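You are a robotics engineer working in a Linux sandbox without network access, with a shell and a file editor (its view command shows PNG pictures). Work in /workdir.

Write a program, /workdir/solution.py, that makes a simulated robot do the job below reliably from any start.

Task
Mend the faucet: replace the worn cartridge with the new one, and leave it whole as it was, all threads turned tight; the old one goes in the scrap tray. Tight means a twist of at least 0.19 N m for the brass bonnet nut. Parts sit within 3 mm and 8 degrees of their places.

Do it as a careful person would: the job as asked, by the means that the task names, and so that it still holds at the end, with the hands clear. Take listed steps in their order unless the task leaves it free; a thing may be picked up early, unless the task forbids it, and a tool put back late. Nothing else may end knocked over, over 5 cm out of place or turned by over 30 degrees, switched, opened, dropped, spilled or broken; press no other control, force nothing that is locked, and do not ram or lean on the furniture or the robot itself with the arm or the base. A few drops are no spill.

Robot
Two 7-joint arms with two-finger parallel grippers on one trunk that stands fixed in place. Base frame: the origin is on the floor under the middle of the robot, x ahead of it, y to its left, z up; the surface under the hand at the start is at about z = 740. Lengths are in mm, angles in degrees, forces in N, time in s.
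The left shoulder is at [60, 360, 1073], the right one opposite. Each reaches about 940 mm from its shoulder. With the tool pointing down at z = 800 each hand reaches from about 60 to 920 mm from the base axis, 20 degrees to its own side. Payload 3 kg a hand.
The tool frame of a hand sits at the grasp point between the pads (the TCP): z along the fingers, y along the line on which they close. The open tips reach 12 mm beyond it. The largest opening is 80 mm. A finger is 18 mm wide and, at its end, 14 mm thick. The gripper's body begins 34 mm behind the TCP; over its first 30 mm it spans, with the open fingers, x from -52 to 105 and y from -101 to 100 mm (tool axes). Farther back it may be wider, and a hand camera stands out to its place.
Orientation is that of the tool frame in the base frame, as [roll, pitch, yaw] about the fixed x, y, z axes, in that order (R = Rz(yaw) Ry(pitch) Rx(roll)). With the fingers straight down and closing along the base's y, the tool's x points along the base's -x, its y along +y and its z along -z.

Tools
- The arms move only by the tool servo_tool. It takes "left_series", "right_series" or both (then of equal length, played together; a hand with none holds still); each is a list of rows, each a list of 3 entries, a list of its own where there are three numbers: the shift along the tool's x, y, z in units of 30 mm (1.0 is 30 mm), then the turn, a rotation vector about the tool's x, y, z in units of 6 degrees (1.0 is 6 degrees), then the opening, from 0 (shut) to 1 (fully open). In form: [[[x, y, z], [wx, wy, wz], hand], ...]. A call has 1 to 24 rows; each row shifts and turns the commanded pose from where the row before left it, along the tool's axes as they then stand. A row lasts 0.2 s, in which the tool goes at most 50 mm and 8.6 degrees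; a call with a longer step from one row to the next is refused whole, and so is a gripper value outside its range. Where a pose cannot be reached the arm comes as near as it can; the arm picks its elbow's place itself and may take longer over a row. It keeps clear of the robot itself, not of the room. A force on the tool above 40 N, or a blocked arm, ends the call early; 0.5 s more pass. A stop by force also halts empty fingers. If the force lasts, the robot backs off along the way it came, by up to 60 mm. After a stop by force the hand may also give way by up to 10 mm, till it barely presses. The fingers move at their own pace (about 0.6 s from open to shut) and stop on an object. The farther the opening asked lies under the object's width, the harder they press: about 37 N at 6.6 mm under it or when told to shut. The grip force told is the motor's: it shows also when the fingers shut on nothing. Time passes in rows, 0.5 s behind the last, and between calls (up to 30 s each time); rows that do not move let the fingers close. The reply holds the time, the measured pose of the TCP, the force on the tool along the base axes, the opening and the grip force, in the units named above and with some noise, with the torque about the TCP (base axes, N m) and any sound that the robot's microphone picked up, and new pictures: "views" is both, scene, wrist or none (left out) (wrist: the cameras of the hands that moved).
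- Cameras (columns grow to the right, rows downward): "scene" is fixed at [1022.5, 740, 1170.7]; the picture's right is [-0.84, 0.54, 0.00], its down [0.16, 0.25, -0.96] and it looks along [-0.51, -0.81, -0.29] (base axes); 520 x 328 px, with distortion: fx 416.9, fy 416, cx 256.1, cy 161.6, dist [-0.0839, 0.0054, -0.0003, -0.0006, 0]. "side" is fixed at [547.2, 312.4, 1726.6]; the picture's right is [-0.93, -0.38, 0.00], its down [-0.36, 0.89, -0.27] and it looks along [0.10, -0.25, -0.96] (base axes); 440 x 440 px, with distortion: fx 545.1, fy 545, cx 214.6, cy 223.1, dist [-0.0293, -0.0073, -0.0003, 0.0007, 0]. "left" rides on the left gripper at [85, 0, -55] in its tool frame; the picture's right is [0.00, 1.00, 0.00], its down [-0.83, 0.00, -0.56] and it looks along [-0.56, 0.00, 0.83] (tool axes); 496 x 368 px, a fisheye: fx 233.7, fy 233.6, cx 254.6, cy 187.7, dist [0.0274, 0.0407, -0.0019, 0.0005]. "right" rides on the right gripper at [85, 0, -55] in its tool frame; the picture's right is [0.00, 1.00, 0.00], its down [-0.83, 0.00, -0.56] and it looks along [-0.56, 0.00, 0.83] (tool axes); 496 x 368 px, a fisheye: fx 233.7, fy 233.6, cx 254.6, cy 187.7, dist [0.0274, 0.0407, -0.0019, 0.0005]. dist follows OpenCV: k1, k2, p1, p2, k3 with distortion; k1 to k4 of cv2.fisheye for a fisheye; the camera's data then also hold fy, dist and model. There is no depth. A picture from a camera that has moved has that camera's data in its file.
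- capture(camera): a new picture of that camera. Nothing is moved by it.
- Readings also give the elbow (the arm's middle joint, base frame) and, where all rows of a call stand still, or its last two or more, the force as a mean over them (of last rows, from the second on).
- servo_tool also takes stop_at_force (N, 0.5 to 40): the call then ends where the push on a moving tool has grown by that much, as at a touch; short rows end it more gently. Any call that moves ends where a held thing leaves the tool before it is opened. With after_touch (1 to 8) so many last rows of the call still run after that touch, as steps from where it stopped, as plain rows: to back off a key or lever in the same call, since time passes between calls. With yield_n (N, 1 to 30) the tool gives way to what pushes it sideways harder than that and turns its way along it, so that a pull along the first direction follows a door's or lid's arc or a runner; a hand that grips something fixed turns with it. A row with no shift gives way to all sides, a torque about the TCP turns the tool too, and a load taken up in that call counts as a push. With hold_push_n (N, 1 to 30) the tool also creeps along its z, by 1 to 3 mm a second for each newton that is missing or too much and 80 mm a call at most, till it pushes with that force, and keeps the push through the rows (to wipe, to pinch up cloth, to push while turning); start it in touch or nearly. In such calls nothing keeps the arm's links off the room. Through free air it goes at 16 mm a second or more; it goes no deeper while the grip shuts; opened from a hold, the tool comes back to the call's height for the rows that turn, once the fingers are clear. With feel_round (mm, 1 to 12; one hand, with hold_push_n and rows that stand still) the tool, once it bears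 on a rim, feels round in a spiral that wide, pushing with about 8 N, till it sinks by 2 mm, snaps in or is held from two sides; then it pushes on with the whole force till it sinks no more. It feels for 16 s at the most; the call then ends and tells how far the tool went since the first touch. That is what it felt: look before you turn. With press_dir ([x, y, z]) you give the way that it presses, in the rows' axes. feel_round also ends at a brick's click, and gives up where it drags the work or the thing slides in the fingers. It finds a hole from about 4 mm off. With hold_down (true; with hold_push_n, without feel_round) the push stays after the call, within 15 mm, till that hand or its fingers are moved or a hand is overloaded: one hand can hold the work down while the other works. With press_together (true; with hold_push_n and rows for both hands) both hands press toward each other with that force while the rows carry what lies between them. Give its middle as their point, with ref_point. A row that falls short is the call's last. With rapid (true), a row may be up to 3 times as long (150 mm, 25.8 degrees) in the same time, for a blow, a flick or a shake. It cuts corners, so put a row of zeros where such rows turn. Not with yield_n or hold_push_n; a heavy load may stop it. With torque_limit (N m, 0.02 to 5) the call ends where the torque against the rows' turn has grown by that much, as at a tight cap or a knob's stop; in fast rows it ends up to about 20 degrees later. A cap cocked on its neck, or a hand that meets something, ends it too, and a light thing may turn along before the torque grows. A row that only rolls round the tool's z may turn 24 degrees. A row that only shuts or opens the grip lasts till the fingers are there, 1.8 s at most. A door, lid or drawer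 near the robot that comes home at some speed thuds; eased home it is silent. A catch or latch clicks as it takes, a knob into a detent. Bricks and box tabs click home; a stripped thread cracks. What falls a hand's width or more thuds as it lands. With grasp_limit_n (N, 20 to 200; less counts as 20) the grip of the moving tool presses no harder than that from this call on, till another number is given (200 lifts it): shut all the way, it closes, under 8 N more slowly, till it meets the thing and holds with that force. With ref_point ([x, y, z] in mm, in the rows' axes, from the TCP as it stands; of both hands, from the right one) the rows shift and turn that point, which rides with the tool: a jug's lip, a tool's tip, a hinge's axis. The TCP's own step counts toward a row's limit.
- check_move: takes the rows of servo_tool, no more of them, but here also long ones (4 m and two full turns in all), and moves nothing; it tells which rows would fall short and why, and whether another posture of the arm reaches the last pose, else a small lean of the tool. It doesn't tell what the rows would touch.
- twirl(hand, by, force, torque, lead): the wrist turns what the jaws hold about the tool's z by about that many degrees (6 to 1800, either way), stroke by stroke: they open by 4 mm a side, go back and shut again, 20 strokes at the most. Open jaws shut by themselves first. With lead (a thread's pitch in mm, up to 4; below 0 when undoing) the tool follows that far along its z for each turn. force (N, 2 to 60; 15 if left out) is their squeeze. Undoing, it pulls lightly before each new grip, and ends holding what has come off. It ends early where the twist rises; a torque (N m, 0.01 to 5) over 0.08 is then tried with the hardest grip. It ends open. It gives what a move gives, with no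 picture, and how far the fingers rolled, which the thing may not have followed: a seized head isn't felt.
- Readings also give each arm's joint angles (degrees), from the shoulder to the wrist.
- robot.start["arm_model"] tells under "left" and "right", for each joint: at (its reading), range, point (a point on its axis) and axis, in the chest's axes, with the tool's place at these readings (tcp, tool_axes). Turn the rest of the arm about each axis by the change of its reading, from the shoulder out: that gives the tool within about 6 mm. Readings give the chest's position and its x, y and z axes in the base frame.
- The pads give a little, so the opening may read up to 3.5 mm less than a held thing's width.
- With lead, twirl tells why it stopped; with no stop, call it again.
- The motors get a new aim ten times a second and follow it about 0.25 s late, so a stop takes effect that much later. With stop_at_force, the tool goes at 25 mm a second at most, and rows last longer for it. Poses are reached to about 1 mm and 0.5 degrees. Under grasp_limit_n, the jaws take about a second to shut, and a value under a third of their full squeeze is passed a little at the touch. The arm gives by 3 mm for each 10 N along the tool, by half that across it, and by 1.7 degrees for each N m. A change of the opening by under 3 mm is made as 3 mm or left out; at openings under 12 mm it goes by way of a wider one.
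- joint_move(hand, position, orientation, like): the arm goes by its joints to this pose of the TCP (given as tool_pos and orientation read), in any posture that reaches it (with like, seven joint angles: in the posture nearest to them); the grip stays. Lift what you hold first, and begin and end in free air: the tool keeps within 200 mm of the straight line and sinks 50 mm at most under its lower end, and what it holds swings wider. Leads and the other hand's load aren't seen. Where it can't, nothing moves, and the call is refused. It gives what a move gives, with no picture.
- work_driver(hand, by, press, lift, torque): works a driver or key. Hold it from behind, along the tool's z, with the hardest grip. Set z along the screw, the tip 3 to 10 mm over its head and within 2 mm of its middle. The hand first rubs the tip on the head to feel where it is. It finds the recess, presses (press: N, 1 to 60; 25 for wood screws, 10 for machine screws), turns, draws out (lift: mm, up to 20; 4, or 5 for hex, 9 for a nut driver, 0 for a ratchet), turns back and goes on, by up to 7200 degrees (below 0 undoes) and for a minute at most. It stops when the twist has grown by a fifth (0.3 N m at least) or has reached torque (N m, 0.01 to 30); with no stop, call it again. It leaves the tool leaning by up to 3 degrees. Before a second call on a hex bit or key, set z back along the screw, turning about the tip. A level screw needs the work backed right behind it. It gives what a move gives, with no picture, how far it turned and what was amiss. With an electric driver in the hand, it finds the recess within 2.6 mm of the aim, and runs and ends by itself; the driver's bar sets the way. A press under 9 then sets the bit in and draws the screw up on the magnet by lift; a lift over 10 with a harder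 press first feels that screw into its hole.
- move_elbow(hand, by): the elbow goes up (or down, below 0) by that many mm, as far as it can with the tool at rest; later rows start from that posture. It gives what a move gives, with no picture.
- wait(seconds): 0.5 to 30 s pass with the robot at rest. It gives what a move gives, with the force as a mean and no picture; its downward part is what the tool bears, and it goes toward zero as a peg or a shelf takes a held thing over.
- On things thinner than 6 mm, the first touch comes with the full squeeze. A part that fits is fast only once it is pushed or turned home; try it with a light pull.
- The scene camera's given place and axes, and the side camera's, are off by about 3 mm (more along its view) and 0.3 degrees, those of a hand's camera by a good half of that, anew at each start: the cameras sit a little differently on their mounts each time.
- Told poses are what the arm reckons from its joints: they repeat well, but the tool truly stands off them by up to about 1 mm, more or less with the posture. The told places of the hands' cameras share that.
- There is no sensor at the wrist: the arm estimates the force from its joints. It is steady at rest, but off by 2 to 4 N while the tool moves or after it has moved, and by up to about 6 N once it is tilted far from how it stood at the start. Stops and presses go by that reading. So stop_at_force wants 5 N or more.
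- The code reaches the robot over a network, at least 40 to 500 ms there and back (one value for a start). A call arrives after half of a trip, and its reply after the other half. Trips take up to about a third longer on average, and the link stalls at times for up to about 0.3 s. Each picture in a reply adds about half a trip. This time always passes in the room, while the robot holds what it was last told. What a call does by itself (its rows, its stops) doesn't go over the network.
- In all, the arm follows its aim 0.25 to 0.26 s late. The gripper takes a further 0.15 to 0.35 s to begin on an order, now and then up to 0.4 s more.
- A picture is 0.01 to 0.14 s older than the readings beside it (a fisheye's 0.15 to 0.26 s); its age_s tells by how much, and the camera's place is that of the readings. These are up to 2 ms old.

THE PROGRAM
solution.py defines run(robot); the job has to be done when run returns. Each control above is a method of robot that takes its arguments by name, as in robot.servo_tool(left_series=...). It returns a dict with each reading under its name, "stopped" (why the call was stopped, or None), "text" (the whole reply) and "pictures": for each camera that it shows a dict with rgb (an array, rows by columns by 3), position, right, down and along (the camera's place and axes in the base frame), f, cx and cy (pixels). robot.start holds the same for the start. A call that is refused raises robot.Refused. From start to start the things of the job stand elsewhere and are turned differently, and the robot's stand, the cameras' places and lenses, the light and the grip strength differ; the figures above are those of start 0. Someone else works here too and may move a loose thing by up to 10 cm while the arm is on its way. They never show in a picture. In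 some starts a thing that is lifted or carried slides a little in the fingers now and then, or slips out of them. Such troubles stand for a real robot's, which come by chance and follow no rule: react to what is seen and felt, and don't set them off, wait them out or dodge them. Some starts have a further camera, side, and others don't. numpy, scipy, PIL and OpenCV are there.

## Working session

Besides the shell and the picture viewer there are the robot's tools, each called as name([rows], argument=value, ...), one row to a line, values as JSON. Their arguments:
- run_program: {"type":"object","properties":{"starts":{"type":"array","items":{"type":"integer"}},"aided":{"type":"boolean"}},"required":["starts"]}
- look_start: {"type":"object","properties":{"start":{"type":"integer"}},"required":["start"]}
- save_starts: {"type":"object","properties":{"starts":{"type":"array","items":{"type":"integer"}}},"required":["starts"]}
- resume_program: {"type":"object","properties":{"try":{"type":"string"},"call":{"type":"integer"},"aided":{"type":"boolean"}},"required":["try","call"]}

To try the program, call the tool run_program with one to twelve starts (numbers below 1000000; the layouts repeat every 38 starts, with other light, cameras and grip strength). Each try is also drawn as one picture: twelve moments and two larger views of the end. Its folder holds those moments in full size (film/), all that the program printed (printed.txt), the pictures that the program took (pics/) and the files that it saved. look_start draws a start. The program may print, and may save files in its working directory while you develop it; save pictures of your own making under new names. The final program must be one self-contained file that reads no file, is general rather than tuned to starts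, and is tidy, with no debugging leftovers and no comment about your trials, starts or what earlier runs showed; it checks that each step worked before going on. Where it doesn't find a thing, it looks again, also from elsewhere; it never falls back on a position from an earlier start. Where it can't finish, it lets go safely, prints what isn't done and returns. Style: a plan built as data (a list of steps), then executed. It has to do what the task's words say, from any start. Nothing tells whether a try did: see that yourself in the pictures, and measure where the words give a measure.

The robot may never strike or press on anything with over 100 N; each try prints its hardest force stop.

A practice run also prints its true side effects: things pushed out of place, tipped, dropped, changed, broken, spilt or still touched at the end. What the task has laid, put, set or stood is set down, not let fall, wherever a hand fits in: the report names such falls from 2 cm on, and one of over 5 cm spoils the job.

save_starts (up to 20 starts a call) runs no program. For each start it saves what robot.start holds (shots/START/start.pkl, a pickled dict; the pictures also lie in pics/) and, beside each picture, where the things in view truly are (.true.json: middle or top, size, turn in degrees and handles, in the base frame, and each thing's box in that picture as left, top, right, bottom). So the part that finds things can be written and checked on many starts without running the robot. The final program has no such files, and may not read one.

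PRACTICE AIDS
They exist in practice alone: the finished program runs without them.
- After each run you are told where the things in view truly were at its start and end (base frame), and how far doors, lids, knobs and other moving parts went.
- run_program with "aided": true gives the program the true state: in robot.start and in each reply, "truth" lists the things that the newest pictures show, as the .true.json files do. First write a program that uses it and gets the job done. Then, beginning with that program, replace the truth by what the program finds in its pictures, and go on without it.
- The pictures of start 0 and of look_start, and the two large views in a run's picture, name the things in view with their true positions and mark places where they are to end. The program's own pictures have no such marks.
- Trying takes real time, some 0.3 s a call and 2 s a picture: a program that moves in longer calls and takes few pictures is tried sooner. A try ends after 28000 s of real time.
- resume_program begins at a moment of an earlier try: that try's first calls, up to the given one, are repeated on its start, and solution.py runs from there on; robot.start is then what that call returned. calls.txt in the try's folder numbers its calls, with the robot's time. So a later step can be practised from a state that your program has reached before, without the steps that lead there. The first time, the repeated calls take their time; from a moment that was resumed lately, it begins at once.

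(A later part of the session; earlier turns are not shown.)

```bash
cd /workdir; ls; ls dev; wc -l dev/core.py; cat solution.py; sed -n 1,420p dev/core.py
```

```text
__pycache__
cal0.npy
cam.py
crops.py
dev
layouts.py
lib.py
mont.py
pics
runs
shots
solution.py
start0
t1.py
t10.py
t11.py
t12.py
t13.py
t14.py
t15.py
t16.py
t17.py
t2.py
t3.py
t4.py
t5.py
t6.py
t7.py
t8.py
t9.py
tools_dump.py
view
__pycache__
an.py
base.py
core.py
data.py
wrap.py
1069 dev/core.py
import sys; sys.path.insert(0,'/workdir/dev')
import wrap
def run(robot): wrap.run(robot)
"""Mends the faucet: strips it, swaps the cartridge and builds it up again.

One arm does the work and its hand camera does the seeing. Lengths are in mm and angles in
degrees. A hand's heading is the bearing along which its camera looks; a part's yaw equals
the spout's bearing when the part sits in the faucet.
"""
from collections import namedtuple
from itertools import combinations, product

import cv2
import numpy as np
from scipy.optimize import least_squares, minimize
from scipy.spatial.transform import Rotation

BENCH_Z, TRAY_Z, PLATE_Z, MOUTH_Z = 740.0, 744.0, 757.0, 820.0
GUARD_Z = 835.0  # under this height the hand feels its way
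TRAVEL_Z = 935.0  # a hand with its load clears the faucet
HIGH_Z = 1050.0  # a hand clears the leaflet
WRIST_PLAY = 140.0
UP = np.array([0.0, 0.0, 1.0])

# Colours are ranges of log(red / green) and log(green / blue).
RED = (0.55, 9), (-9, 9)
BLUE = (-9, -0.05), (-9, -0.1)
BRASS = (0, 0.6), (0.65, 9)
CHROME = (-0.3, 0.35), (-0.3, 0.45)
BROWN = (0, 0.55), (0.1, 0.75)

# seat, entry: the height of the part's foot when it is home, and where it meets its guide.
# slack: how far over its seat it may rest before it is pushed or screwed home.
# grip, width: where the jaws take it, over its foot, and their gap there.
# jaw_step: the turn from one way of gripping it to the next.
# rims: (radius, height, first, last angle from the side that faces the camera) of its edges.
# sides: (radius, from, to height) of its upright walls. skin: (radius, height) of its colour.
Part = namedtuple("Part", "name seat entry slack push grip width jaw_step radius height rims sides skin colour")

LEVER = Part("lever", 861, 876, 6, 12, 21, 44.7, 180, 23, 42,
             ((17.8, 28, 0, 180), (22.5, 24, 0, 180), (22.5, 0, 0, 65)), ((22.5, 1, 12),), (13, 28), CHROME)
DOME = Part("dome", 810, 854, 8, 26, 38, 54.8, 15, 28, 48,
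            ((13.5, 48, 0, 180), (24.8, 48, 0, 180), (28, 44.5, 0, 180), (28, 0, 0, 65)), ((28, 1, 28),),
            (19, 48), CHROME)
NUT = Part("nut", 812, 840, 7.5, 0, 32, 47.6, 15, 25, 42,
           ((12.5, 41, 0, 180), (23.7, 41, 0, 180), (24.8, 0, 0, 65)), ((24.8, 1, 22),), (18, 41), BRASS)
RING = Part("ring", 840, 851, 4, 0, 14.5, 32.7, 15, 17, 9,
            ((12, 8.3, 0, 180), (17, 8.3, 0, 180), (17, 0, 0, 65), (12, 0, 115, 180)), (), (14.5, 8.3), RED)
NEW = Part("new cartridge", 802, 820, 11, 26, 64, 9, 90, 20, 74,
           ((17.3, 0.5, 0, 65), (17.3, 38, 0, 110), (11.8, 48.5, 0, 90), (11.8, 38, 0, 65)),
           ((17.3, 1, 38), (11.8, 40, 48)), (17.3, 28), BLUE)
WORN = NEW._replace(name="worn cartridge", colour=BROWN)

TRAY_HALF, TRAY_HEIGHT, PLATE_HALF = np.array([55.0, 42.5]), 25.0, np.array([70.0, 50.0])
SPOUT_LENGTH, SPOUT_RADIUS, HANDLE_LENGTH = 178.0, 10.0, 92.0
DOTS = {"red": (1.6, 7, 28.1), "blue": (1.6, -7, 28.1)}  # on the lever's cap
SCREWS = [(u, v, PLATE_Z) for u in (-57, 57) for v in (-37, 37)]

FOUND = 0.33  # the share of a part's outline that has to show
TIGHT = 0.38  # N m, twice what the nut needs

Place = namedtuple("Place", "foot yaw")
Hold = namedtuple("Hold", "part offset pitch yaw")  # how a part sits in the jaws


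class Mishap(Exception):
    """A step went wrong and may be tried again."""


# ---------------------------------------------------------------- geometry

def wrap(angle):
    return (angle + 180.0) % 360.0 - 180.0


def along(angle):
    """Level unit vectors with these bearings."""
    angle = np.radians(angle)
    return np.stack([np.cos(angle), np.sin(angle), np.zeros_like(angle)], -1)


def bearing(vector):
    return np.degrees(np.arctan2(vector[..., 1], vector[..., 0]))


def span(vector):
    """Length as seen from above."""
    return np.hypot(vector[..., 0], vector[..., 1])


def at_height(point, z):
    return np.array([point[0], point[1], z], float)


def upright_axes(yaw, lean=0.0):
    """Axes turned by yaw, with the lower end swung toward that bearing by lean."""
    yaw, lean = np.broadcast_arrays(yaw, np.radians(lean))
    ahead, cos, sin = along(yaw), np.cos(lean)[..., None], np.sin(lean)[..., None]
    return np.stack([ahead * cos + UP * sin, along(yaw + 90), UP * cos - ahead * sin], -1)


def tool_axes(heading, lean=0.0):
    return upright_axes(heading, lean) * [-1, 1, -1]


def placed(points, place):
    """Points of a thing's own frame in the base frame."""
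    return np.asarray(points, float) @ upright_axes(place.yaw).T + place.foot


def grid(centre, half, pitch):
    steps = np.arange(-(half // pitch), half // pitch + 1) * pitch
    x, y = np.meshgrid(steps, steps)
    return np.dstack([x, y, np.zeros_like(x)]) + centre


def circle(radius, z, count=16):
    return radius * along(np.arange(count) * 360 / count) + z * UP


def rectangle(half, z, count=13):
    x, y = np.meshgrid(*np.linspace(-half, half, count).T)
    rim = np.pad(np.zeros((count - 2, count - 2), bool), 1, constant_values=True)
    return np.column_stack([x[rim], y[rim], np.full(rim.sum(), z)])


def inside(points, place, half):
    return (np.abs((points - place.foot) @ upright_axes(place.yaw))[..., :2] < half).all(-1)


# ---------------------------------------------------------------- pictures

class Picture:
    def __init__(self, data, mount=np.zeros(6)):
        self.rgb = data["rgb"]
        self.focal = np.array([data["f"], data.get("fy", data["f"])])
        self.centre = np.array([data["cx"], data["cy"]])
        self.dist = np.array(data.get("dist", np.zeros(5)), float)
        self.fisheye = data.get("model") == "fisheye"
        u, _, vt = np.linalg.svd([data["right"], data["down"], data["along"]])
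        self.told = np.array(data["position"], float), u @ vt
        self.remount(mount)

        smooth = cv2.GaussianBlur(self.rgb.astype(np.float32), (0, 0), 0.7)
        self.tint = -np.diff(np.log(smooth + 4), axis=2)
        self.features = {"red": self.tint[..., 0], "blue": -self.tint.sum(2), "grey": -self.tint[..., 1]}

        # Edge directions as doubled angles, so that dark-to-light and light-to-dark agree.
        level = cv2.GaussianBlur(smooth.mean(2), (0, 0), 3)[..., None] + 25
        slope = (cv2.Sobel(smooth, -1, 1, 0) + 1j * cv2.Sobel(smooth, -1, 0, 1)) / (8 * level)
        edges = (slope ** 2).sum(2)
        edges /= cv2.dilate(np.abs(edges), np.ones((3, 3))) + 0.025 ** 2
        self.edges = np.dstack([edges.real, edges.imag]).astype(np.float32)

        # The part of a hand camera's picture that the gripper leaves free.
        x, y = np.moveaxis((np.dstack(np.indices(self.rgb.shape[:2])[::-1]) - self.centre) / self.focal, 2, 0)
        fingers = (y > 0.22) & (np.abs(x) > 0.3) & (np.abs(x) < 0.31 + 1.4 * y)
        self.clear = (np.hypot(x, y) < 1.15) & (y < 0.52) & ~fingers

    def remount(self, mount):
        """Corrects the told pose of the camera by a shift and a turn in its own axes."""
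        place, axes = self.told
        self.place = place + mount[:3] @ axes
        self.axes = Rotation.from_rotvec(mount[3:], degrees=True).as_matrix() @ axes

    def fisheye_radius(self, angle):
        return angle * np.polyval([*self.dist[3::-1], 1], angle * angle)

    def project(self, points):
        q = (np.asarray(points, float) - self.place) @ self.axes.T
        if self.fisheye:
            r = span(q) + 1e-9
            scale = self.fisheye_radius(np.minimum(np.arctan2(r, q[..., 2]), 1.5)) / r
            return q[..., :2] * scale[..., None] * self.focal + self.centre
        flat = np.clip(q[..., :2] / np.maximum(q[..., 2:], 1e-3), -1.2, 1.2)
        scale = np.polyval([self.dist[1], self.dist[0], 1], span(flat) ** 2)
        return flat * scale[..., None] * self.focal + self.centre

    def rays(self, pixels):
        flat = (pixels - self.centre) / self.focal
        radius, table = span(flat) + 1e-9, np.linspace(0, 1.5, 300)
        angle = np.interp(radius, self.fisheye_radius(table), table)
        return np.column_stack([flat * (np.sin(angle) / radius)[:, None], np.cos(angle)]) @ self.axes

    def sample(self, image, points):
        """The image's values at a two-dimensional array of points."""
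        return cv2.remap(np.asarray(image, np.float32), self.project(points).astype(np.float32), None, cv2.INTER_CUBIC)

    def shows(self, point):
        return self.sample(self.clear, point[None, None])[0, 0] > 0.9

    def edge_score(self, outline, feet, axes):
        """For each pose, the share of the outline that lies along edges of the picture."""
        points, ahead = (feet[:, None] + ends @ np.swapaxes(axes, -1, -2) for ends in outline)
        way = (self.project(ahead) - self.project(points)) @ [1, 1j]
        return (self.sample(self.edges, points) @ [1, -1j] * -(way / (np.abs(way) + 1e-9)) ** 2).real.mean(1)


def has_colour(tint, colour):
    low, high = np.transpose(colour)
    return ((tint > low) & (tint < high)).all(-1)


def outline(part, distance=85.0, spacing=6.0):
    """Short pieces of the part's visible edges, for a camera that far off toward +x."""
    points, ways = [], []
    for radius, z, first, last in part.rims:
        angles = np.outer([1, -1], np.arange(first + spacing / 2, last, spacing)).ravel()
        points.append(radius * along(angles) + z * UP)
        ways.append(along(angles + 90))
    for (radius, low, high), sign in product(part.sides, (1, -1)):
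        heights = np.arange(low, high, spacing / 3)[:, None]
        points.append(radius * along(sign * np.degrees(np.arccos(radius / max(distance, radius)))) + heights * UP)
        ways.append(np.ones_like(heights) * UP)
    points = np.concatenate(points)
    return points, points + 0.1 * np.concatenate(ways)


def polish(score, starts):
    """Climbs from each start to the top of score; gives the highest top and where it is."""
    tops = [minimize(lambda x: -score(x[None])[0], start, method="Nelder-Mead",
                     options={"initial_simplex": start + 0.6 * np.eye(len(start) + 1, len(start), -1),
                              "xatol": 0.03, "fatol": 2e-3}) for start in starts]
    best = min(tops, key=lambda top: top.fun)
    return -best.fun, best.x


def find_standing(picture, part, feet):
    """The score and the foot of the part standing upright near one of these feet."""
    def facing(feet):
        return upright_axes(bearing(picture.place - feet))

    def coloured(feet):
        skin = part.skin[0] * along(np.array([-50.0, -25, 0, 25, 50])) + part.skin[1] * UP
        tint = picture.sample(picture.tint, feet[:, None] + skin @ np.swapaxes(facing(feet), 1, 2))
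        return has_colour(np.median(tint, 1), part.colour) & tint.any(2).all(1)

    feet = feet.reshape(-1, 3)
    feet = np.concatenate([some[coloured(some)] for some in np.array_split(feet, len(feet) // 8000 + 1)])
    if not len(feet):
        return 0.0, None
    rough = outline(part, spacing=15.0)
    scores = np.concatenate([picture.edge_score(rough, some, facing(some))
                             for some in np.array_split(feet, len(feet) // 8000 + 1)])
    tops = []
    for foot in feet[np.argsort(-scores)[:4]]:
        fine, axes = outline(part, span(picture.place - foot)), facing(foot)
        score, shift = polish(lambda xy: picture.edge_score(fine, foot + xy @ np.eye(2, 3), axes), [np.zeros(2)])
        tops.append((score, foot + [*shift, 0]))
    return max(tops, key=lambda top: top[0])


def find_held(picture, hold, tcp, axes):
    """The score, the foot's offset from the TCP and the pitch of a part in the jaws."""
    level_axes, edges = axes * [-1, 1, -1], outline(hold.part)

    def offsets(x):
        return (x[:, :3] - hold.part.grip * UP) * [-1, -1, 1]

    def score(x):
        part_axes = level_axes @ upright_axes(0.0, -x[:, 3]) * [-1, -1, 1]
        feet = tcp + np.einsum("nij,nj->ni", part_axes, x[:, :3] - hold.part.grip * UP)
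        return picture.edge_score(edges, feet, part_axes)

    tries = np.array(list(product(np.arange(-7, 7.1, 0.7), [0], np.arange(-7, 7.1, 0.7),
                                  hold.pitch + np.arange(-14, 14.1, 1.0))))
    best, x = polish(score, tries[np.argsort(-score(tries))[:4]])
    return best, offsets(x[None])[0], x[3]


def dot_scores(picture, foot, axes, yaws):
    """How well the lever's red and blue dots show for each yaw about these axes."""
    return sum(picture.sample(picture.features[colour],
                              foot + (dot + circle(1.5, 0, 8)) @ np.swapaxes(axes @ upright_axes(yaws), 1, 2)).mean(1)
               for colour, dot in DOTS.items())


def rib_scores(picture, foot, axes, yaws):
    """How well the new cartridge's rib stands out of its body for each yaw about these axes."""
    rib = np.array(list(product([-2, 0, 2], [-19.2], [2, 8, 14, 20, 24])))
    points = rib @ np.swapaxes(upright_axes(yaws), 1, 2)
    eye = (picture.place - foot) @ axes
    sight = (points - eye) / (points[..., 2:] - eye[2])
    beside_body = np.all([span(eye + sight * (z - eye[2])) > 18.2 for z in range(0, 40, 2)], 0)
    blue = picture.sample(picture.features["blue"], foot + points @ axes.T)
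    return (np.clip(blue / 0.4, -1, 1) * beside_body).sum(1) / (beside_body.sum(1) + 1)


def peak_yaw(scores):
    """The middle of the highest hump of scores given for 0, 1, ... 359 degrees."""
    best = np.argmax(sum(np.roll(scores, shift) for shift in range(-8, 9)))
    near = np.arange(best - 25, best + 26)
    weights = np.maximum(scores[near % 360] - (scores[best] + np.median(scores)) / 2, 0) + 1e-9
    return np.average(near, weights=weights)


def rough_tray(pictures):
    points = grid([550, 0, BENCH_Z + 15], 900, 6.0)
    votes = sum(cv2.blur(p.sample(p.tint[..., 0] > 0.7, points), (13, 13)) for p in pictures)
    return at_height(points.reshape(-1, 3)[votes.argmax()], BENCH_Z)


def find_tray(pictures, centre, half):
    """The score and the place of the red tray."""
    pitch = 2.0
    points = grid(at_height(centre, BENCH_Z + TRAY_HEIGHT / 2), half + 70, pitch)
    red = np.mean([p.sample(has_colour(p.tint, RED), points) for p in pictures], 0)
    near = grid(np.zeros(3), 90, pitch)
    tops = []
    for yaw in np.arange(0.0, 180.0, 4.0):
        floor, border = (inside(near, Place(np.zeros(3), yaw), TRAY_HALF + margin) for margin in (0, 14))
        border &= ~floor
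        match = cv2.filter2D(red, -1, floor / floor.sum() - border / border.sum(), borderType=cv2.BORDER_CONSTANT)
        match = cv2.GaussianBlur(match, (0, 0), 1.5)
        tops.append((match.max(), Place(at_height(points.reshape(-1, 3)[match.argmax()], BENCH_Z), yaw)))
    return max(tops, key=lambda top: top[0])


def blobs(image, radius):
    """How far each pixel stands above a ring around it."""
    size = round(radius)
    ring = cv2.circle(np.zeros((2 * size + 1, 2 * size + 1), np.uint8), (size, size), size, 1)
    image = cv2.GaussianBlur(image, (0, 0), radius / 5)
    return np.maximum(image - cv2.dilate(image, ring), 0)


def find_faucet(pictures, centre):
    """The score and the place of the faucet, by the dots on its lever and the screws in its plate."""
    pitch, small = 1.5, np.ones((3, 3))
    cap, plate = (grid(at_height(centre, z), 350, pitch) for z in (LEVER.seat + DOTS["red"][2], PLATE_Z))
    dots = [{colour: cv2.dilate(blobs(p.sample(p.features[colour], cap), 6 / pitch), small) for colour in DOTS}
            for p in pictures]
    screws = 0
    for picture in pictures:
        grey = picture.sample(picture.features["grey"], plate)
        on_plate = cv2.blur(grey, (15, 15)) < -0.3
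        screws += cv2.dilate(np.minimum(blobs(grey, 7.5 / pitch), 0.08) * on_plate, np.ones((5, 5)))

    def shifted(image, point, yaw):
        x, y, _ = upright_axes(yaw) @ point / pitch
        return cv2.warpAffine(image, np.float32([[1, 0, -x], [0, 1, -y]]), image.shape[::-1])

    tops = []
    for yaw in np.arange(0.0, 360.0, 5.0):
        pairs = (np.minimum(*(shifted(seen[colour], DOTS[colour], yaw) for colour in DOTS)) for seen in dots)
        match = sum(cv2.dilate(np.minimum(pair, 0.12), small) for pair in pairs)
        match = cv2.GaussianBlur(match * sum(np.sqrt(shifted(screws, screw, yaw)) for screw in SCREWS), (0, 0), 1)
        tops.append((match.max(), Place(at_height(cap.reshape(-1, 3)[match.argmax()], 0), yaw)))
    return max(tops, key=lambda top: top[0])


def find_mark(picture, colour, point, search):
    """The pixel of a coloured dot or a grey screw near this point, or None."""
    pitch, size = 0.25, 7 if colour == "grey" else 5
    points = grid(point, search + 3 * size, pitch)
    feature = picture.sample(picture.features[colour], points)
    contrast = cv2.GaussianBlur(feature, (0, 0), size / 4 / pitch) - cv2.GaussianBlur(feature, (0, 0), size / 2 / pitch)
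    near = span(points - point) < search
    strength = contrast[near].max()
    if strength < (0.03 if colour == "grey" else 0.1):
        return None
    mark = np.average(points[near], 0, np.maximum(contrast[near] - 0.8 * strength, 0))
    if colour == "grey" and picture.sample(picture.features[colour], mark + circle(8, 0, 32)[None]).max() > -0.27:
        return None
    return picture.project(mark)


def measure_faucet(pictures, rough):
    """The faucet's exact place and the camera's mount, from the marks seen all round."""
    marks = [(colour, np.add(dot, LEVER.seat * UP)) for colour, dot in DOTS.items()]
    marks += [("grey", np.array(screw)) for screw in SCREWS]
    spread = np.array([2, 2, 2, 0.17, 0.17, 0.17, 10, 10, 5, 0.7, 0.5, 0.5])

    def faucet(x):
        return Place(rough.foot + [x[6], x[7], 0], rough.yaw + x[8])

    def where(x, colour, point):
        return placed(point + (colour != "grey") * x[9:], faucet(x))

    def misses(x):
        for picture in pictures:
            picture.remount(x[:6])
        return np.concatenate([(p.project(where(x, *mark)) - pixel) / 0.3 for p, mark, pixel in seen] + [x / spread])

    x = np.zeros(12)
    for search in (8, 3):
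        seen = [(p, mark, find_mark(p, mark[0], where(x, *mark), search)) for p, mark in product(pictures, marks)]
        seen = [sighting for sighting in seen if sighting[2] is not None]
        x = least_squares(misses, x, loss="soft_l1").x
        close = np.linalg.norm(misses(x)[:-12].reshape(-1, 2), axis=1) < 4
    if close.sum() < 12 or close.mean() < 0.7:
        raise Mishap("the marks on the faucet don't agree")
    return faucet(x), x[:6]


def find_free_bench(pictures, centre):
    """Points of the bench, and the room around each that has the bench's own colour."""
    pitch = 3.0
    points = grid(at_height(centre, BENCH_Z), 420, pitch)
    votes, views = np.zeros((2, *points.shape[:2]))
    for picture in pictures:
        tint, seen = picture.sample(picture.tint, points), picture.sample(picture.clear, points) > 0.9
        wood = seen & (np.abs(span(points - centre) - 120) < 40) & has_colour(tint, ((0.1, 0.38), (0.27, 0.55)))
        if wood.sum() > 100:
            votes += seen & (np.abs(tint - np.median(tint[wood], 0) - [0, 0.01]) < [0.08, 0.1]).all(2)
            views += seen
    free = cv2.medianBlur(((votes > 0.6 * views) & (views > 1)).astype(np.uint8), 5)
    room = cv2.distanceTransform(np.pad(free, 1), cv2.DIST_L2, 5)[1:-1, 1:-1] * pitch
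    return points[::4, ::4].reshape(-1, 3), room[::4, ::4].ravel()


def find_leaflet(pictures, centre):
    """A point of the leaflet's sloping face and its normal, from its print; None if there is none."""
    sift, views, cloud = cv2.SIFT_create(contrastThreshold=0.015), [], [np.zeros((0, 3))]
    for picture in pictures:
        keys, looks = sift.detectAndCompute(cv2.cvtColor(picture.rgb, cv2.COLOR_RGB2GRAY), np.uint8(picture.clear))
        if len(keys) > 1:
            views.append((picture.place, picture.rays(cv2.KeyPoint_convert(keys)), looks))
    for (eye_a, rays_a, looks_a), (eye_b, rays_b, looks_b) in combinations(views, 2):
        pairs = [best for best, second in cv2.BFMatcher().knnMatch(looks_a, looks_b, 2)
                 if best.distance < 0.8 * second.distance]
        a, b = rays_a[[pair.queryIdx for pair in pairs]], rays_b[[pair.trainIdx for pair in pairs]]
        normal = np.cross(a, b)
```

```bash
cd /workdir; sed -n 420,760p dev/core.py
```

```text
        normal = np.cross(a, b)
        spread = (normal ** 2).sum(1) + 1e-12
        far_a, far_b = ((np.cross(eye_b - eye_a, ray) * normal).sum(1) / spread for ray in (b, a))
        on_a, on_b = eye_a + a * far_a[:, None], eye_b + b * far_b[:, None]
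        cloud.append(on_a[(np.minimum(far_a, far_b) > 50) & (spread > 0.02) & (np.linalg.norm(on_a - on_b, axis=1) < 3)])
    cloud = np.concatenate(cloud)
    away = span(cloud - centre)
    cloud = cloud[(cloud[:, 2] > BENCH_Z + 30) & (cloud[:, 2] < HIGH_Z) & (away > 100) & (away < 480)]
    if len(cloud) < 20:
        return None
    a, b, c = cloud[np.random.default_rng(0).integers(len(cloud), size=(3, 2000))]
    normals = np.cross(b - a, c - a)
    normals /= np.linalg.norm(normals, axis=1, keepdims=True) + 1e-9
    on_face = np.abs(np.einsum("tpi,ti->tp", cloud - a[:, None], normals)) < 4
    face = cloud[on_face[np.argmax(on_face.sum(1) * (np.abs(np.abs(normals[:, 2]) - 0.5) < 0.2))]]
    if len(face) < 20:
        return None
    normal = np.linalg.svd(face - face.mean(0), full_matrices=False)[2][2]
    return face.mean(0), normal * np.sign(normal[2])


# ---------------------------------------------------------------- the arm

class Arm:
    """Moves one hand to absolute poses: a position, a heading and a lean."""

    def __init__(self, robot, side):
        self.robot, self.side, self.reply = robot, side, robot.start
        self.sign = 1 if side == "left" else -1
        self.shoulder = np.add(robot.start["arm_model"][side]["point"][0], robot.start["chest position"])
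        self.mount = np.zeros(6)
        self.opening = float(self.reading("finger_gap"))
        self.take_measured_pose()

    def reading(self, name):
        return np.array(self.reply[f"{self.side}_{name}"], float)

    def measured(self):
        """The position and the axes of the tool."""
        return self.reading("tool_pos"), Rotation.from_euler("xyz", self.reading("orientation"), degrees=True).as_matrix()

    def take_measured_pose(self):
        self.pos, self.axes = self.measured()
        rough = bearing(self.pos - self.shoulder) + self.sign * self.reading("joint angles")[6]
        self.heading = rough + wrap(bearing(self.axes[:, 1]) - 90 - rough)
        self.lean = np.degrees(np.arcsin(-self.axes[2, 0]))

    def mid_heading(self, pos):
        """The heading at which the wrist is in the middle of its range."""
        return bearing(pos - self.shoulder) - 45 * self.sign

    def wrist_turn(self, pos, heading):
        return wrap(heading - self.mid_heading(pos))

    def spare_reach(self, pos, axes=tool_axes(0.0)):
        wrist = np.einsum("...i,...ij->...j", pos - self.shoulder, axes) - [0, 0, 207]
        return 718 - np.hypot(span(wrist) - 88, wrist[..., 2])

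    def nearest_reachable(self, pos, spare):
        pos = np.array(pos, float)
        while self.spare_reach(pos) < spare:
            pos -= along(bearing(pos - self.shoulder))
        return pos

    def move(self, pos=None, heading=None, lean=None, step=35.0, turn=8.0, rest=0, **options):
        """Goes in rows of at most step mm and turn degrees; tells why it was stopped, if it was."""
        start = np.array([*self.pos, self.heading, self.lean])
        way = np.array([*(self.pos if pos is None else pos), self.heading if heading is None else heading,
                        self.lean if lean is None else lean]) - start
        count = int(np.ceil(max(np.linalg.norm(way[:3]) / step, np.linalg.norm(way[3:]) / turn, 1)))
        rows = []
        for share in np.minimum(np.arange(1, count + rest + 1) / count, 1):
            pose = start + way * share
            axes = tool_axes(*pose[3:])
            shift = (pose[:3] - self.pos) @ self.axes
            spin = Rotation.from_matrix(self.axes.T @ axes).as_rotvec(degrees=True)
            rows.append([np.round(shift / 30, 6).tolist(), np.round(spin / 6, 6).tolist(), min(self.opening / 80, 1.0)])
            self.pos, self.axes, (self.heading, self.lean) = pose[:3], axes, pose[3:]
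        for first in range(0, len(rows), 24):
            self.reply = self.robot.servo_tool(**{f"{self.side}_series": rows[first:first + 24]}, **options)
            if self.reply["stopped"]:
                self.take_measured_pose()
                return self.reply["stopped"]
        return None

    def set_jaws(self, opening):
        """Opens or shuts the jaws, and tells their gap."""
        self.opening = opening
        self.reply = self.robot.servo_tool(**{f"{self.side}_series": [[[0, 0, 0], [0, 0, 0], opening / 80]]})
        return self.reading("finger_gap")

    def look(self):
        return Picture(self.robot.capture(camera=self.side)["pictures"][self.side], self.mount)


# ---------------------------------------------------------------- the bench

def jaw_opening(part):
    return part.width + 23


def stem_corners(part):
    """The top of a part, as points in its own frame."""
    if part.width < part.radius:
        return np.concatenate([circle(part.radius, 38), circle(12, 49), circle(6.5, part.height)])
    handle = np.linspace([30, 0, part.height], [HANDLE_LENGTH, 0, part.height], 8 if part is LEVER else 0)
    return np.concatenate([circle(part.radius, part.height), handle + [0, 8, 0], handle - [0, 8, 0]])


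class Bench:
    """Knows what stands where, and chooses hand poses that keep clear of it."""

    def __init__(self, arm, faucet, tray, pictures):
        self.arm, self.faucet, self.tray = arm, faucet, tray
        self.spots, self.room = find_free_bench(pictures, faucet.foot)
        self.leaflet = find_leaflet(pictures, faucet.foot)
        self.places = {part: self.seat(part) for part in (LEVER, DOME, NUT, RING, WORN)}

    def seat(self, part):
        return Place(at_height(self.faucet.foot, part.seat), self.faucet.yaw)

    def on_faucet(self, part):
        return part in self.places and span(self.places[part].foot - self.faucet.foot) < 15

    def in_tray(self, part):
        return part in self.places and inside(self.places[part].foot, self.tray, TRAY_HALF)

    def ground(self, centre, half, pitch):
        """Points around centre on which a part could stand."""
        points = grid(at_height(centre, BENCH_Z), half, pitch)
        points[inside(points, self.tray, TRAY_HALF), 2] = TRAY_Z
        points[inside(points, self.faucet, PLATE_HALF), 2] = PLATE_Z
        return points[span(points - self.faucet.foot) > 40]

    def follow(self, picture):
        """Notes where the loose things in the picture stand; tells whether one has moved."""
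        moved = False
        if picture.shows(self.tray.foot) and find_tray([picture], self.tray.foot, 0)[0] >= 0:
            score, tray = find_tray([picture], self.tray.foot, 130)
            if score > 0.6:
                moved, self.tray = span(tray.foot - self.tray.foot) > 10, tray
        for part, place in self.places.items():
            if self.on_faucet(part) or not picture.shows(place.foot):
                continue
            score, foot = find_standing(picture, part, grid(place.foot, 6, 1.0))
            if score < FOUND:
                score, foot = find_standing(picture, part, self.ground(place.foot, 130, 1.5))
            if score > FOUND:
                shifted = span(foot - place.foot) > 6
                self.places[part] = Place(foot, None if shifted and part.jaw_step > 15 else place.yaw)
                moved |= shifted
        return moved

    def obstacles(self, but):
        """Points on top of all that a hand coming down could meet."""
        spout = np.linspace([30, 0, 0], [SPOUT_LENGTH, 0, 0], 20)[:, None] + circle(SPOUT_RADIUS, MOUTH_Z + 2, 4)
        fixed = [spout.reshape(-1, 3), circle(28, MOUTH_Z), rectangle(PLATE_HALF, PLATE_Z)]
        points = [placed(np.concatenate(fixed), self.faucet), placed(rectangle(TRAY_HALF - 2, TRAY_HEIGHT), self.tray)]
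        points += [placed(stem_corners(part), Place(place.foot, place.yaw or 0.0))
                   for part, place in self.places.items() if part is not but]
        return np.concatenate(points)

    def clearance(self, part, tcp, heading, lean):
        """The least room around the hand and the part on the way down to each pose."""
        half_gap, axes = jaw_opening(part) / 2, tool_axes(heading, lean)
        handle = HANDLE_LENGTH - part.radius if part is LEVER else 0
        # Rounded boxes in the tool frame: from x, to x, half y, rounding, lower end.
        boxes = [(-4, 4, half_gap + 9, 5, 12), (-5, 5, half_gap + 21, 6, -6), (-32, 85, 81, 20, -34),
                 (-handle, handle, 0, part.radius, part.grip)]
        obstacles, least = self.obstacles(part), []
        for some in np.array_split(np.arange(len(tcp)), len(tcp) // 1000 + 1):
            x, y, z = np.moveaxis((obstacles - tcp[some, None]) @ axes[some], 2, 0)
            least.append(np.min([np.maximum(np.hypot(x - np.clip(x, back, front), y - np.clip(y, -half, half)) - rounding,
                                            z - end).min(1) for back, front, half, rounding, end in boxes], 0))
        least = np.concatenate(least)
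        if self.leaflet:
            point, normal = self.leaflet
            x, y, z = (normal @ axes).T
            for back, front, half, rounding, end in boxes:
                nearest = np.minimum(back * x, front * x) - half * np.abs(y) - rounding * np.hypot(x, y) + end * z
                least = np.minimum(least, (tcp - point) @ normal + nearest)
        return least

    def best_pose(self, part, tcp, heading, lean, merit, wanted):
        """Of these poses the one that is reached, has the room wanted and has the most merit."""
        arm = self.arm
        turn, axes = arm.wrist_turn(tcp, heading), tool_axes(heading, lean)
        above = tcp + axes[..., 2] * ((TRAVEL_Z - tcp[:, 2]) / axes[:, 2, 2])[:, None]
        spare = np.minimum(arm.spare_reach(tcp, axes), arm.spare_reach(above, axes))
        merit = merit - np.abs(turn) / 100 + np.minimum(spare, 15) / 3 + np.minimum(span(tcp - arm.shoulder) - 380, 0) / 10
        usable = np.flatnonzero((np.abs(turn) <= WRIST_PLAY) & (spare > 0))
        if not len(usable):
            raise Mishap(f"there is no place for the {part.name} within reach")
        room = self.clearance(part, tcp[usable], heading[usable], lean[usable])
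        best = np.argmax(merit[usable] + np.minimum(room, wanted) + 3 * np.minimum(room - 3, 0))
        if room[best] < -5:
            raise Mishap(f"there is no room for the hand with the {part.name}")
        best = usable[best]
        return tcp[best], arm.mid_heading(tcp[best]) + turn[best], lean[best]

    def grasp_pose(self, part):
        """A pose that grips the part, if possible so that it can go straight onto the faucet."""
        foot, yaw = self.places[part]
        skews = (0, -8, 8, -16, 16) if part.jaw_step > 15 else (0,)
        turn, skew, lean = np.array(list(product(np.arange(0.0, 360.0, part.jaw_step), skews, range(-24, 25, 8)))).T
        fits = np.abs(self.arm.wrist_turn(self.faucet.foot, self.faucet.yaw + turn)) <= WRIST_PLAY
        tcp = foot + part.grip * UP + np.abs(lean)[:, None] * UP * (part is RING) / 6
        return self.best_pose(part, tcp, yaw + turn + skew, lean, 8 * fits - np.abs(skew) / 4 - np.abs(lean) / 2, 15)

    def parking_pose(self, hold):
        """A pose that stands the held part upright on free bench near the faucet."""
        part, away = hold.part, span(self.spots - self.faucet.foot)
        merit = np.minimum(self.room - part.radius, 40) - away / 12
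        free = np.flatnonzero((self.room > part.radius + 10) & (away > 100) & (away < 300))
        spot, heading = (a.ravel() for a in np.meshgrid(free, self.arm.heading + np.arange(0.0, 360.0, 30.0)))
        tcp = self.spots[spot] - upright_axes(heading) @ hold.offset
        merit = merit[spot] - np.abs(wrap(heading - self.arm.heading)) / 60
        return self.best_pose(part, tcp, heading, np.full(len(tcp), hold.pitch), merit, 28)

    def tray_pose(self, hold):
        """A pose that stands the held part in the tray, leaning where that is needed to reach it."""
        u, v, heading, lean = np.array(list(product(range(-28, 29, 7), range(-16, 17, 8), range(0, 360, 20),
                                                    range(-24, 25, 6))), float).T
        tilt = lean - hold.pitch
        feet = placed(np.column_stack([u, v, TRAY_Z - BENCH_Z + 17 * np.abs(np.sin(np.radians(tilt)))]), self.tray)
        tcp = feet - upright_axes(heading, tilt) @ hold.offset
        return self.best_pose(hold.part, tcp, heading, lean, -np.abs(tilt) / 2 - np.hypot(u, v) / 10, 12)


# ---------------------------------------------------------------- the job

class Job:
    def __init__(self, robot):
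        self.arms = [Arm(robot, side) for side in ("right", "left")]
        self.start_pictures = [Picture(data) for data in robot.start["pictures"].values()]
        self.arm = self.bench = self.hold = None
        self.missing = set()

    # moving

    def go(self, *pose, **options):
        """Moves the working hand; tells whether a stop that was asked for ended the move."""
        stopped = self.arm.move(*pose, **options)
        if self.hold and not self.jaws_hold(self.hold.part):
            raise Mishap(f"the {self.hold.part.name} slipped out of the jaws")
        if stopped and not options.keys() & {"stop_at_force", "torque_limit"}:
            raise Mishap(f"the arm was stopped: {stopped}")
        return bool(stopped)

    def jaws_hold(self, part):
        return -2.5 < self.arm.reading("finger_gap") - part.width < 4

    def along_fingers(self, z, pose=None):
        """The point at that height on the line along which the fingers come down."""
        tcp, heading, lean = pose or (self.arm.pos, self.arm.heading, self.arm.lean)
        fingers = tool_axes(heading, lean)[:, 2]
        return tcp + fingers * (z - tcp[2]) / fingers[2]

    def rise(self):
        if self.arm.pos[2] < TRAVEL_Z - 1:
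            over_faucet = span(self.arm.pos - self.bench.faucet.foot) < 25
            self.go(at_height(self.arm.pos, TRAVEL_Z) if over_faucet else self.along_fingers(TRAVEL_Z))

    def feel_down(self, pos, step=4.0):
        """Goes gently toward pos; tells whether something stopped the hand before it."""
        return self.go(pos, step=step, stop_at_force=7)

    def come_down(self, pose, z):
        """Comes down toward a pose as far as that height, which has to be free."""
        quick = GUARD_Z + (self.hold.part.grip if self.hold else 12)
        if self.arm.pos[2] > quick + 5:
            self.go(self.along_fingers(max(quick, z), pose))
        for _ in range(2):
            if z >= quick or not self.feel_down(self.along_fingers(z, pose)):
                return
        raise Mishap("something is in the way of the hand")

    def look_from(self, pos, turn):
        pos = self.arm.nearest_reachable(pos, 2 if pos[2] < HIGH_Z else 20)
        self.go(pos, self.arm.mid_heading(pos) + turn, 0.0, rest=2)
        return self.arm.look()

    def sweep(self, turns):
        """The wrist turns in the order that begins nearest to where the wrist is."""
        now = self.arm.heading - self.arm.mid_heading(self.arm.pos)
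        return turns if abs(turns[0] - now) < abs(turns[-1] - now) else turns[::-1]

    def hover(self, choose):
        """Goes over the pose that choose gives, and chooses anew if things have been moved."""
        self.rise()
        for _ in range(5):
            pose = choose()
            self.go(self.along_fingers(TRAVEL_Z, pose), *pose[1:], rest=1)
            picture = self.arm.look()
            if not self.bench.follow(picture):
                return pose, picture
        raise Mishap("the things on the bench keep moving")

    # finding

    def choose_arm(self, effort):
        """Makes the arm with the least effort the working one, and takes the other out of the way."""
        self.arm, idle = sorted(self.arms, key=effort)
        idle.move(at_height(idle.pos, max(idle.pos[2], 1100)))
        idle.move(at_height(idle.shoulder + [340, 0, 0], 1120), idle.mid_heading(idle.shoulder + [1, 0, 0]))
        self.go(at_height(self.arm.pos, max(self.arm.pos[2], HIGH_Z)))

    def survey(self):
        centre = rough_tray(self.start_pictures)
        self.choose_arm(lambda arm: span(centre - arm.shoulder) + 30 * arm.sign)
        for shift in [np.zeros(3), *circle(150, 0, 4)]:
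            pictures = [self.look_from(at_height(centre + shift, HIGH_Z), turn) for turn in self.sweep((-120, 0, 120))]
            score, faucet = find_faucet(pictures, centre + shift)
            if score > 0.06:
                break
        else:
            raise Mishap("the faucet is not to be seen")
        tray = find_tray(pictures, centre, 150)[1]
        self.choose_arm(lambda arm: max(span(faucet.foot - arm.shoulder) + 60, span(tray.foot - arm.shoulder)))
        close = [self.look_from(at_height(faucet.foot, HIGH_Z), self.sweep((-130, 130))[0])]
        close += [self.look_from(at_height(faucet.foot, TRAVEL_Z), turn) for turn in self.sweep(range(-130, 131, 52))]
        faucet, self.arm.mount = measure_faucet(close, faucet)
        self.bench = Bench(self.arm, faucet, tray, pictures + close)
        self.missing = {NEW}
        self.spot(NEW, close)

    def spot(self, part, pictures):
        """Looks for a missing part all over these pictures."""
        bench = self.bench
        feet = np.concatenate([bench.ground(bench.faucet.foot, 330, 2.0),
                               (bench.seat(part).foot + np.arange(0, 60, 1.0)[:, None] * UP)])
        score, foot = max((find_standing(picture, part, feet) for picture in pictures), key=lambda top: top[0])
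        if score > FOUND + 0.07:
            bench.places[part] = Place(foot, None if part.jaw_step > 15 else 0.0)
            self.missing.discard(part)

    def search(self, part):
        """Looks for a missing part from over the faucet, then from higher up and all round."""
        centre = self.bench.faucet.foot
        self.rise()
        for pos in [at_height(centre, TRAVEL_Z), at_height(centre, HIGH_Z), *(centre + circle(160, HIGH_Z, 4))]:
```

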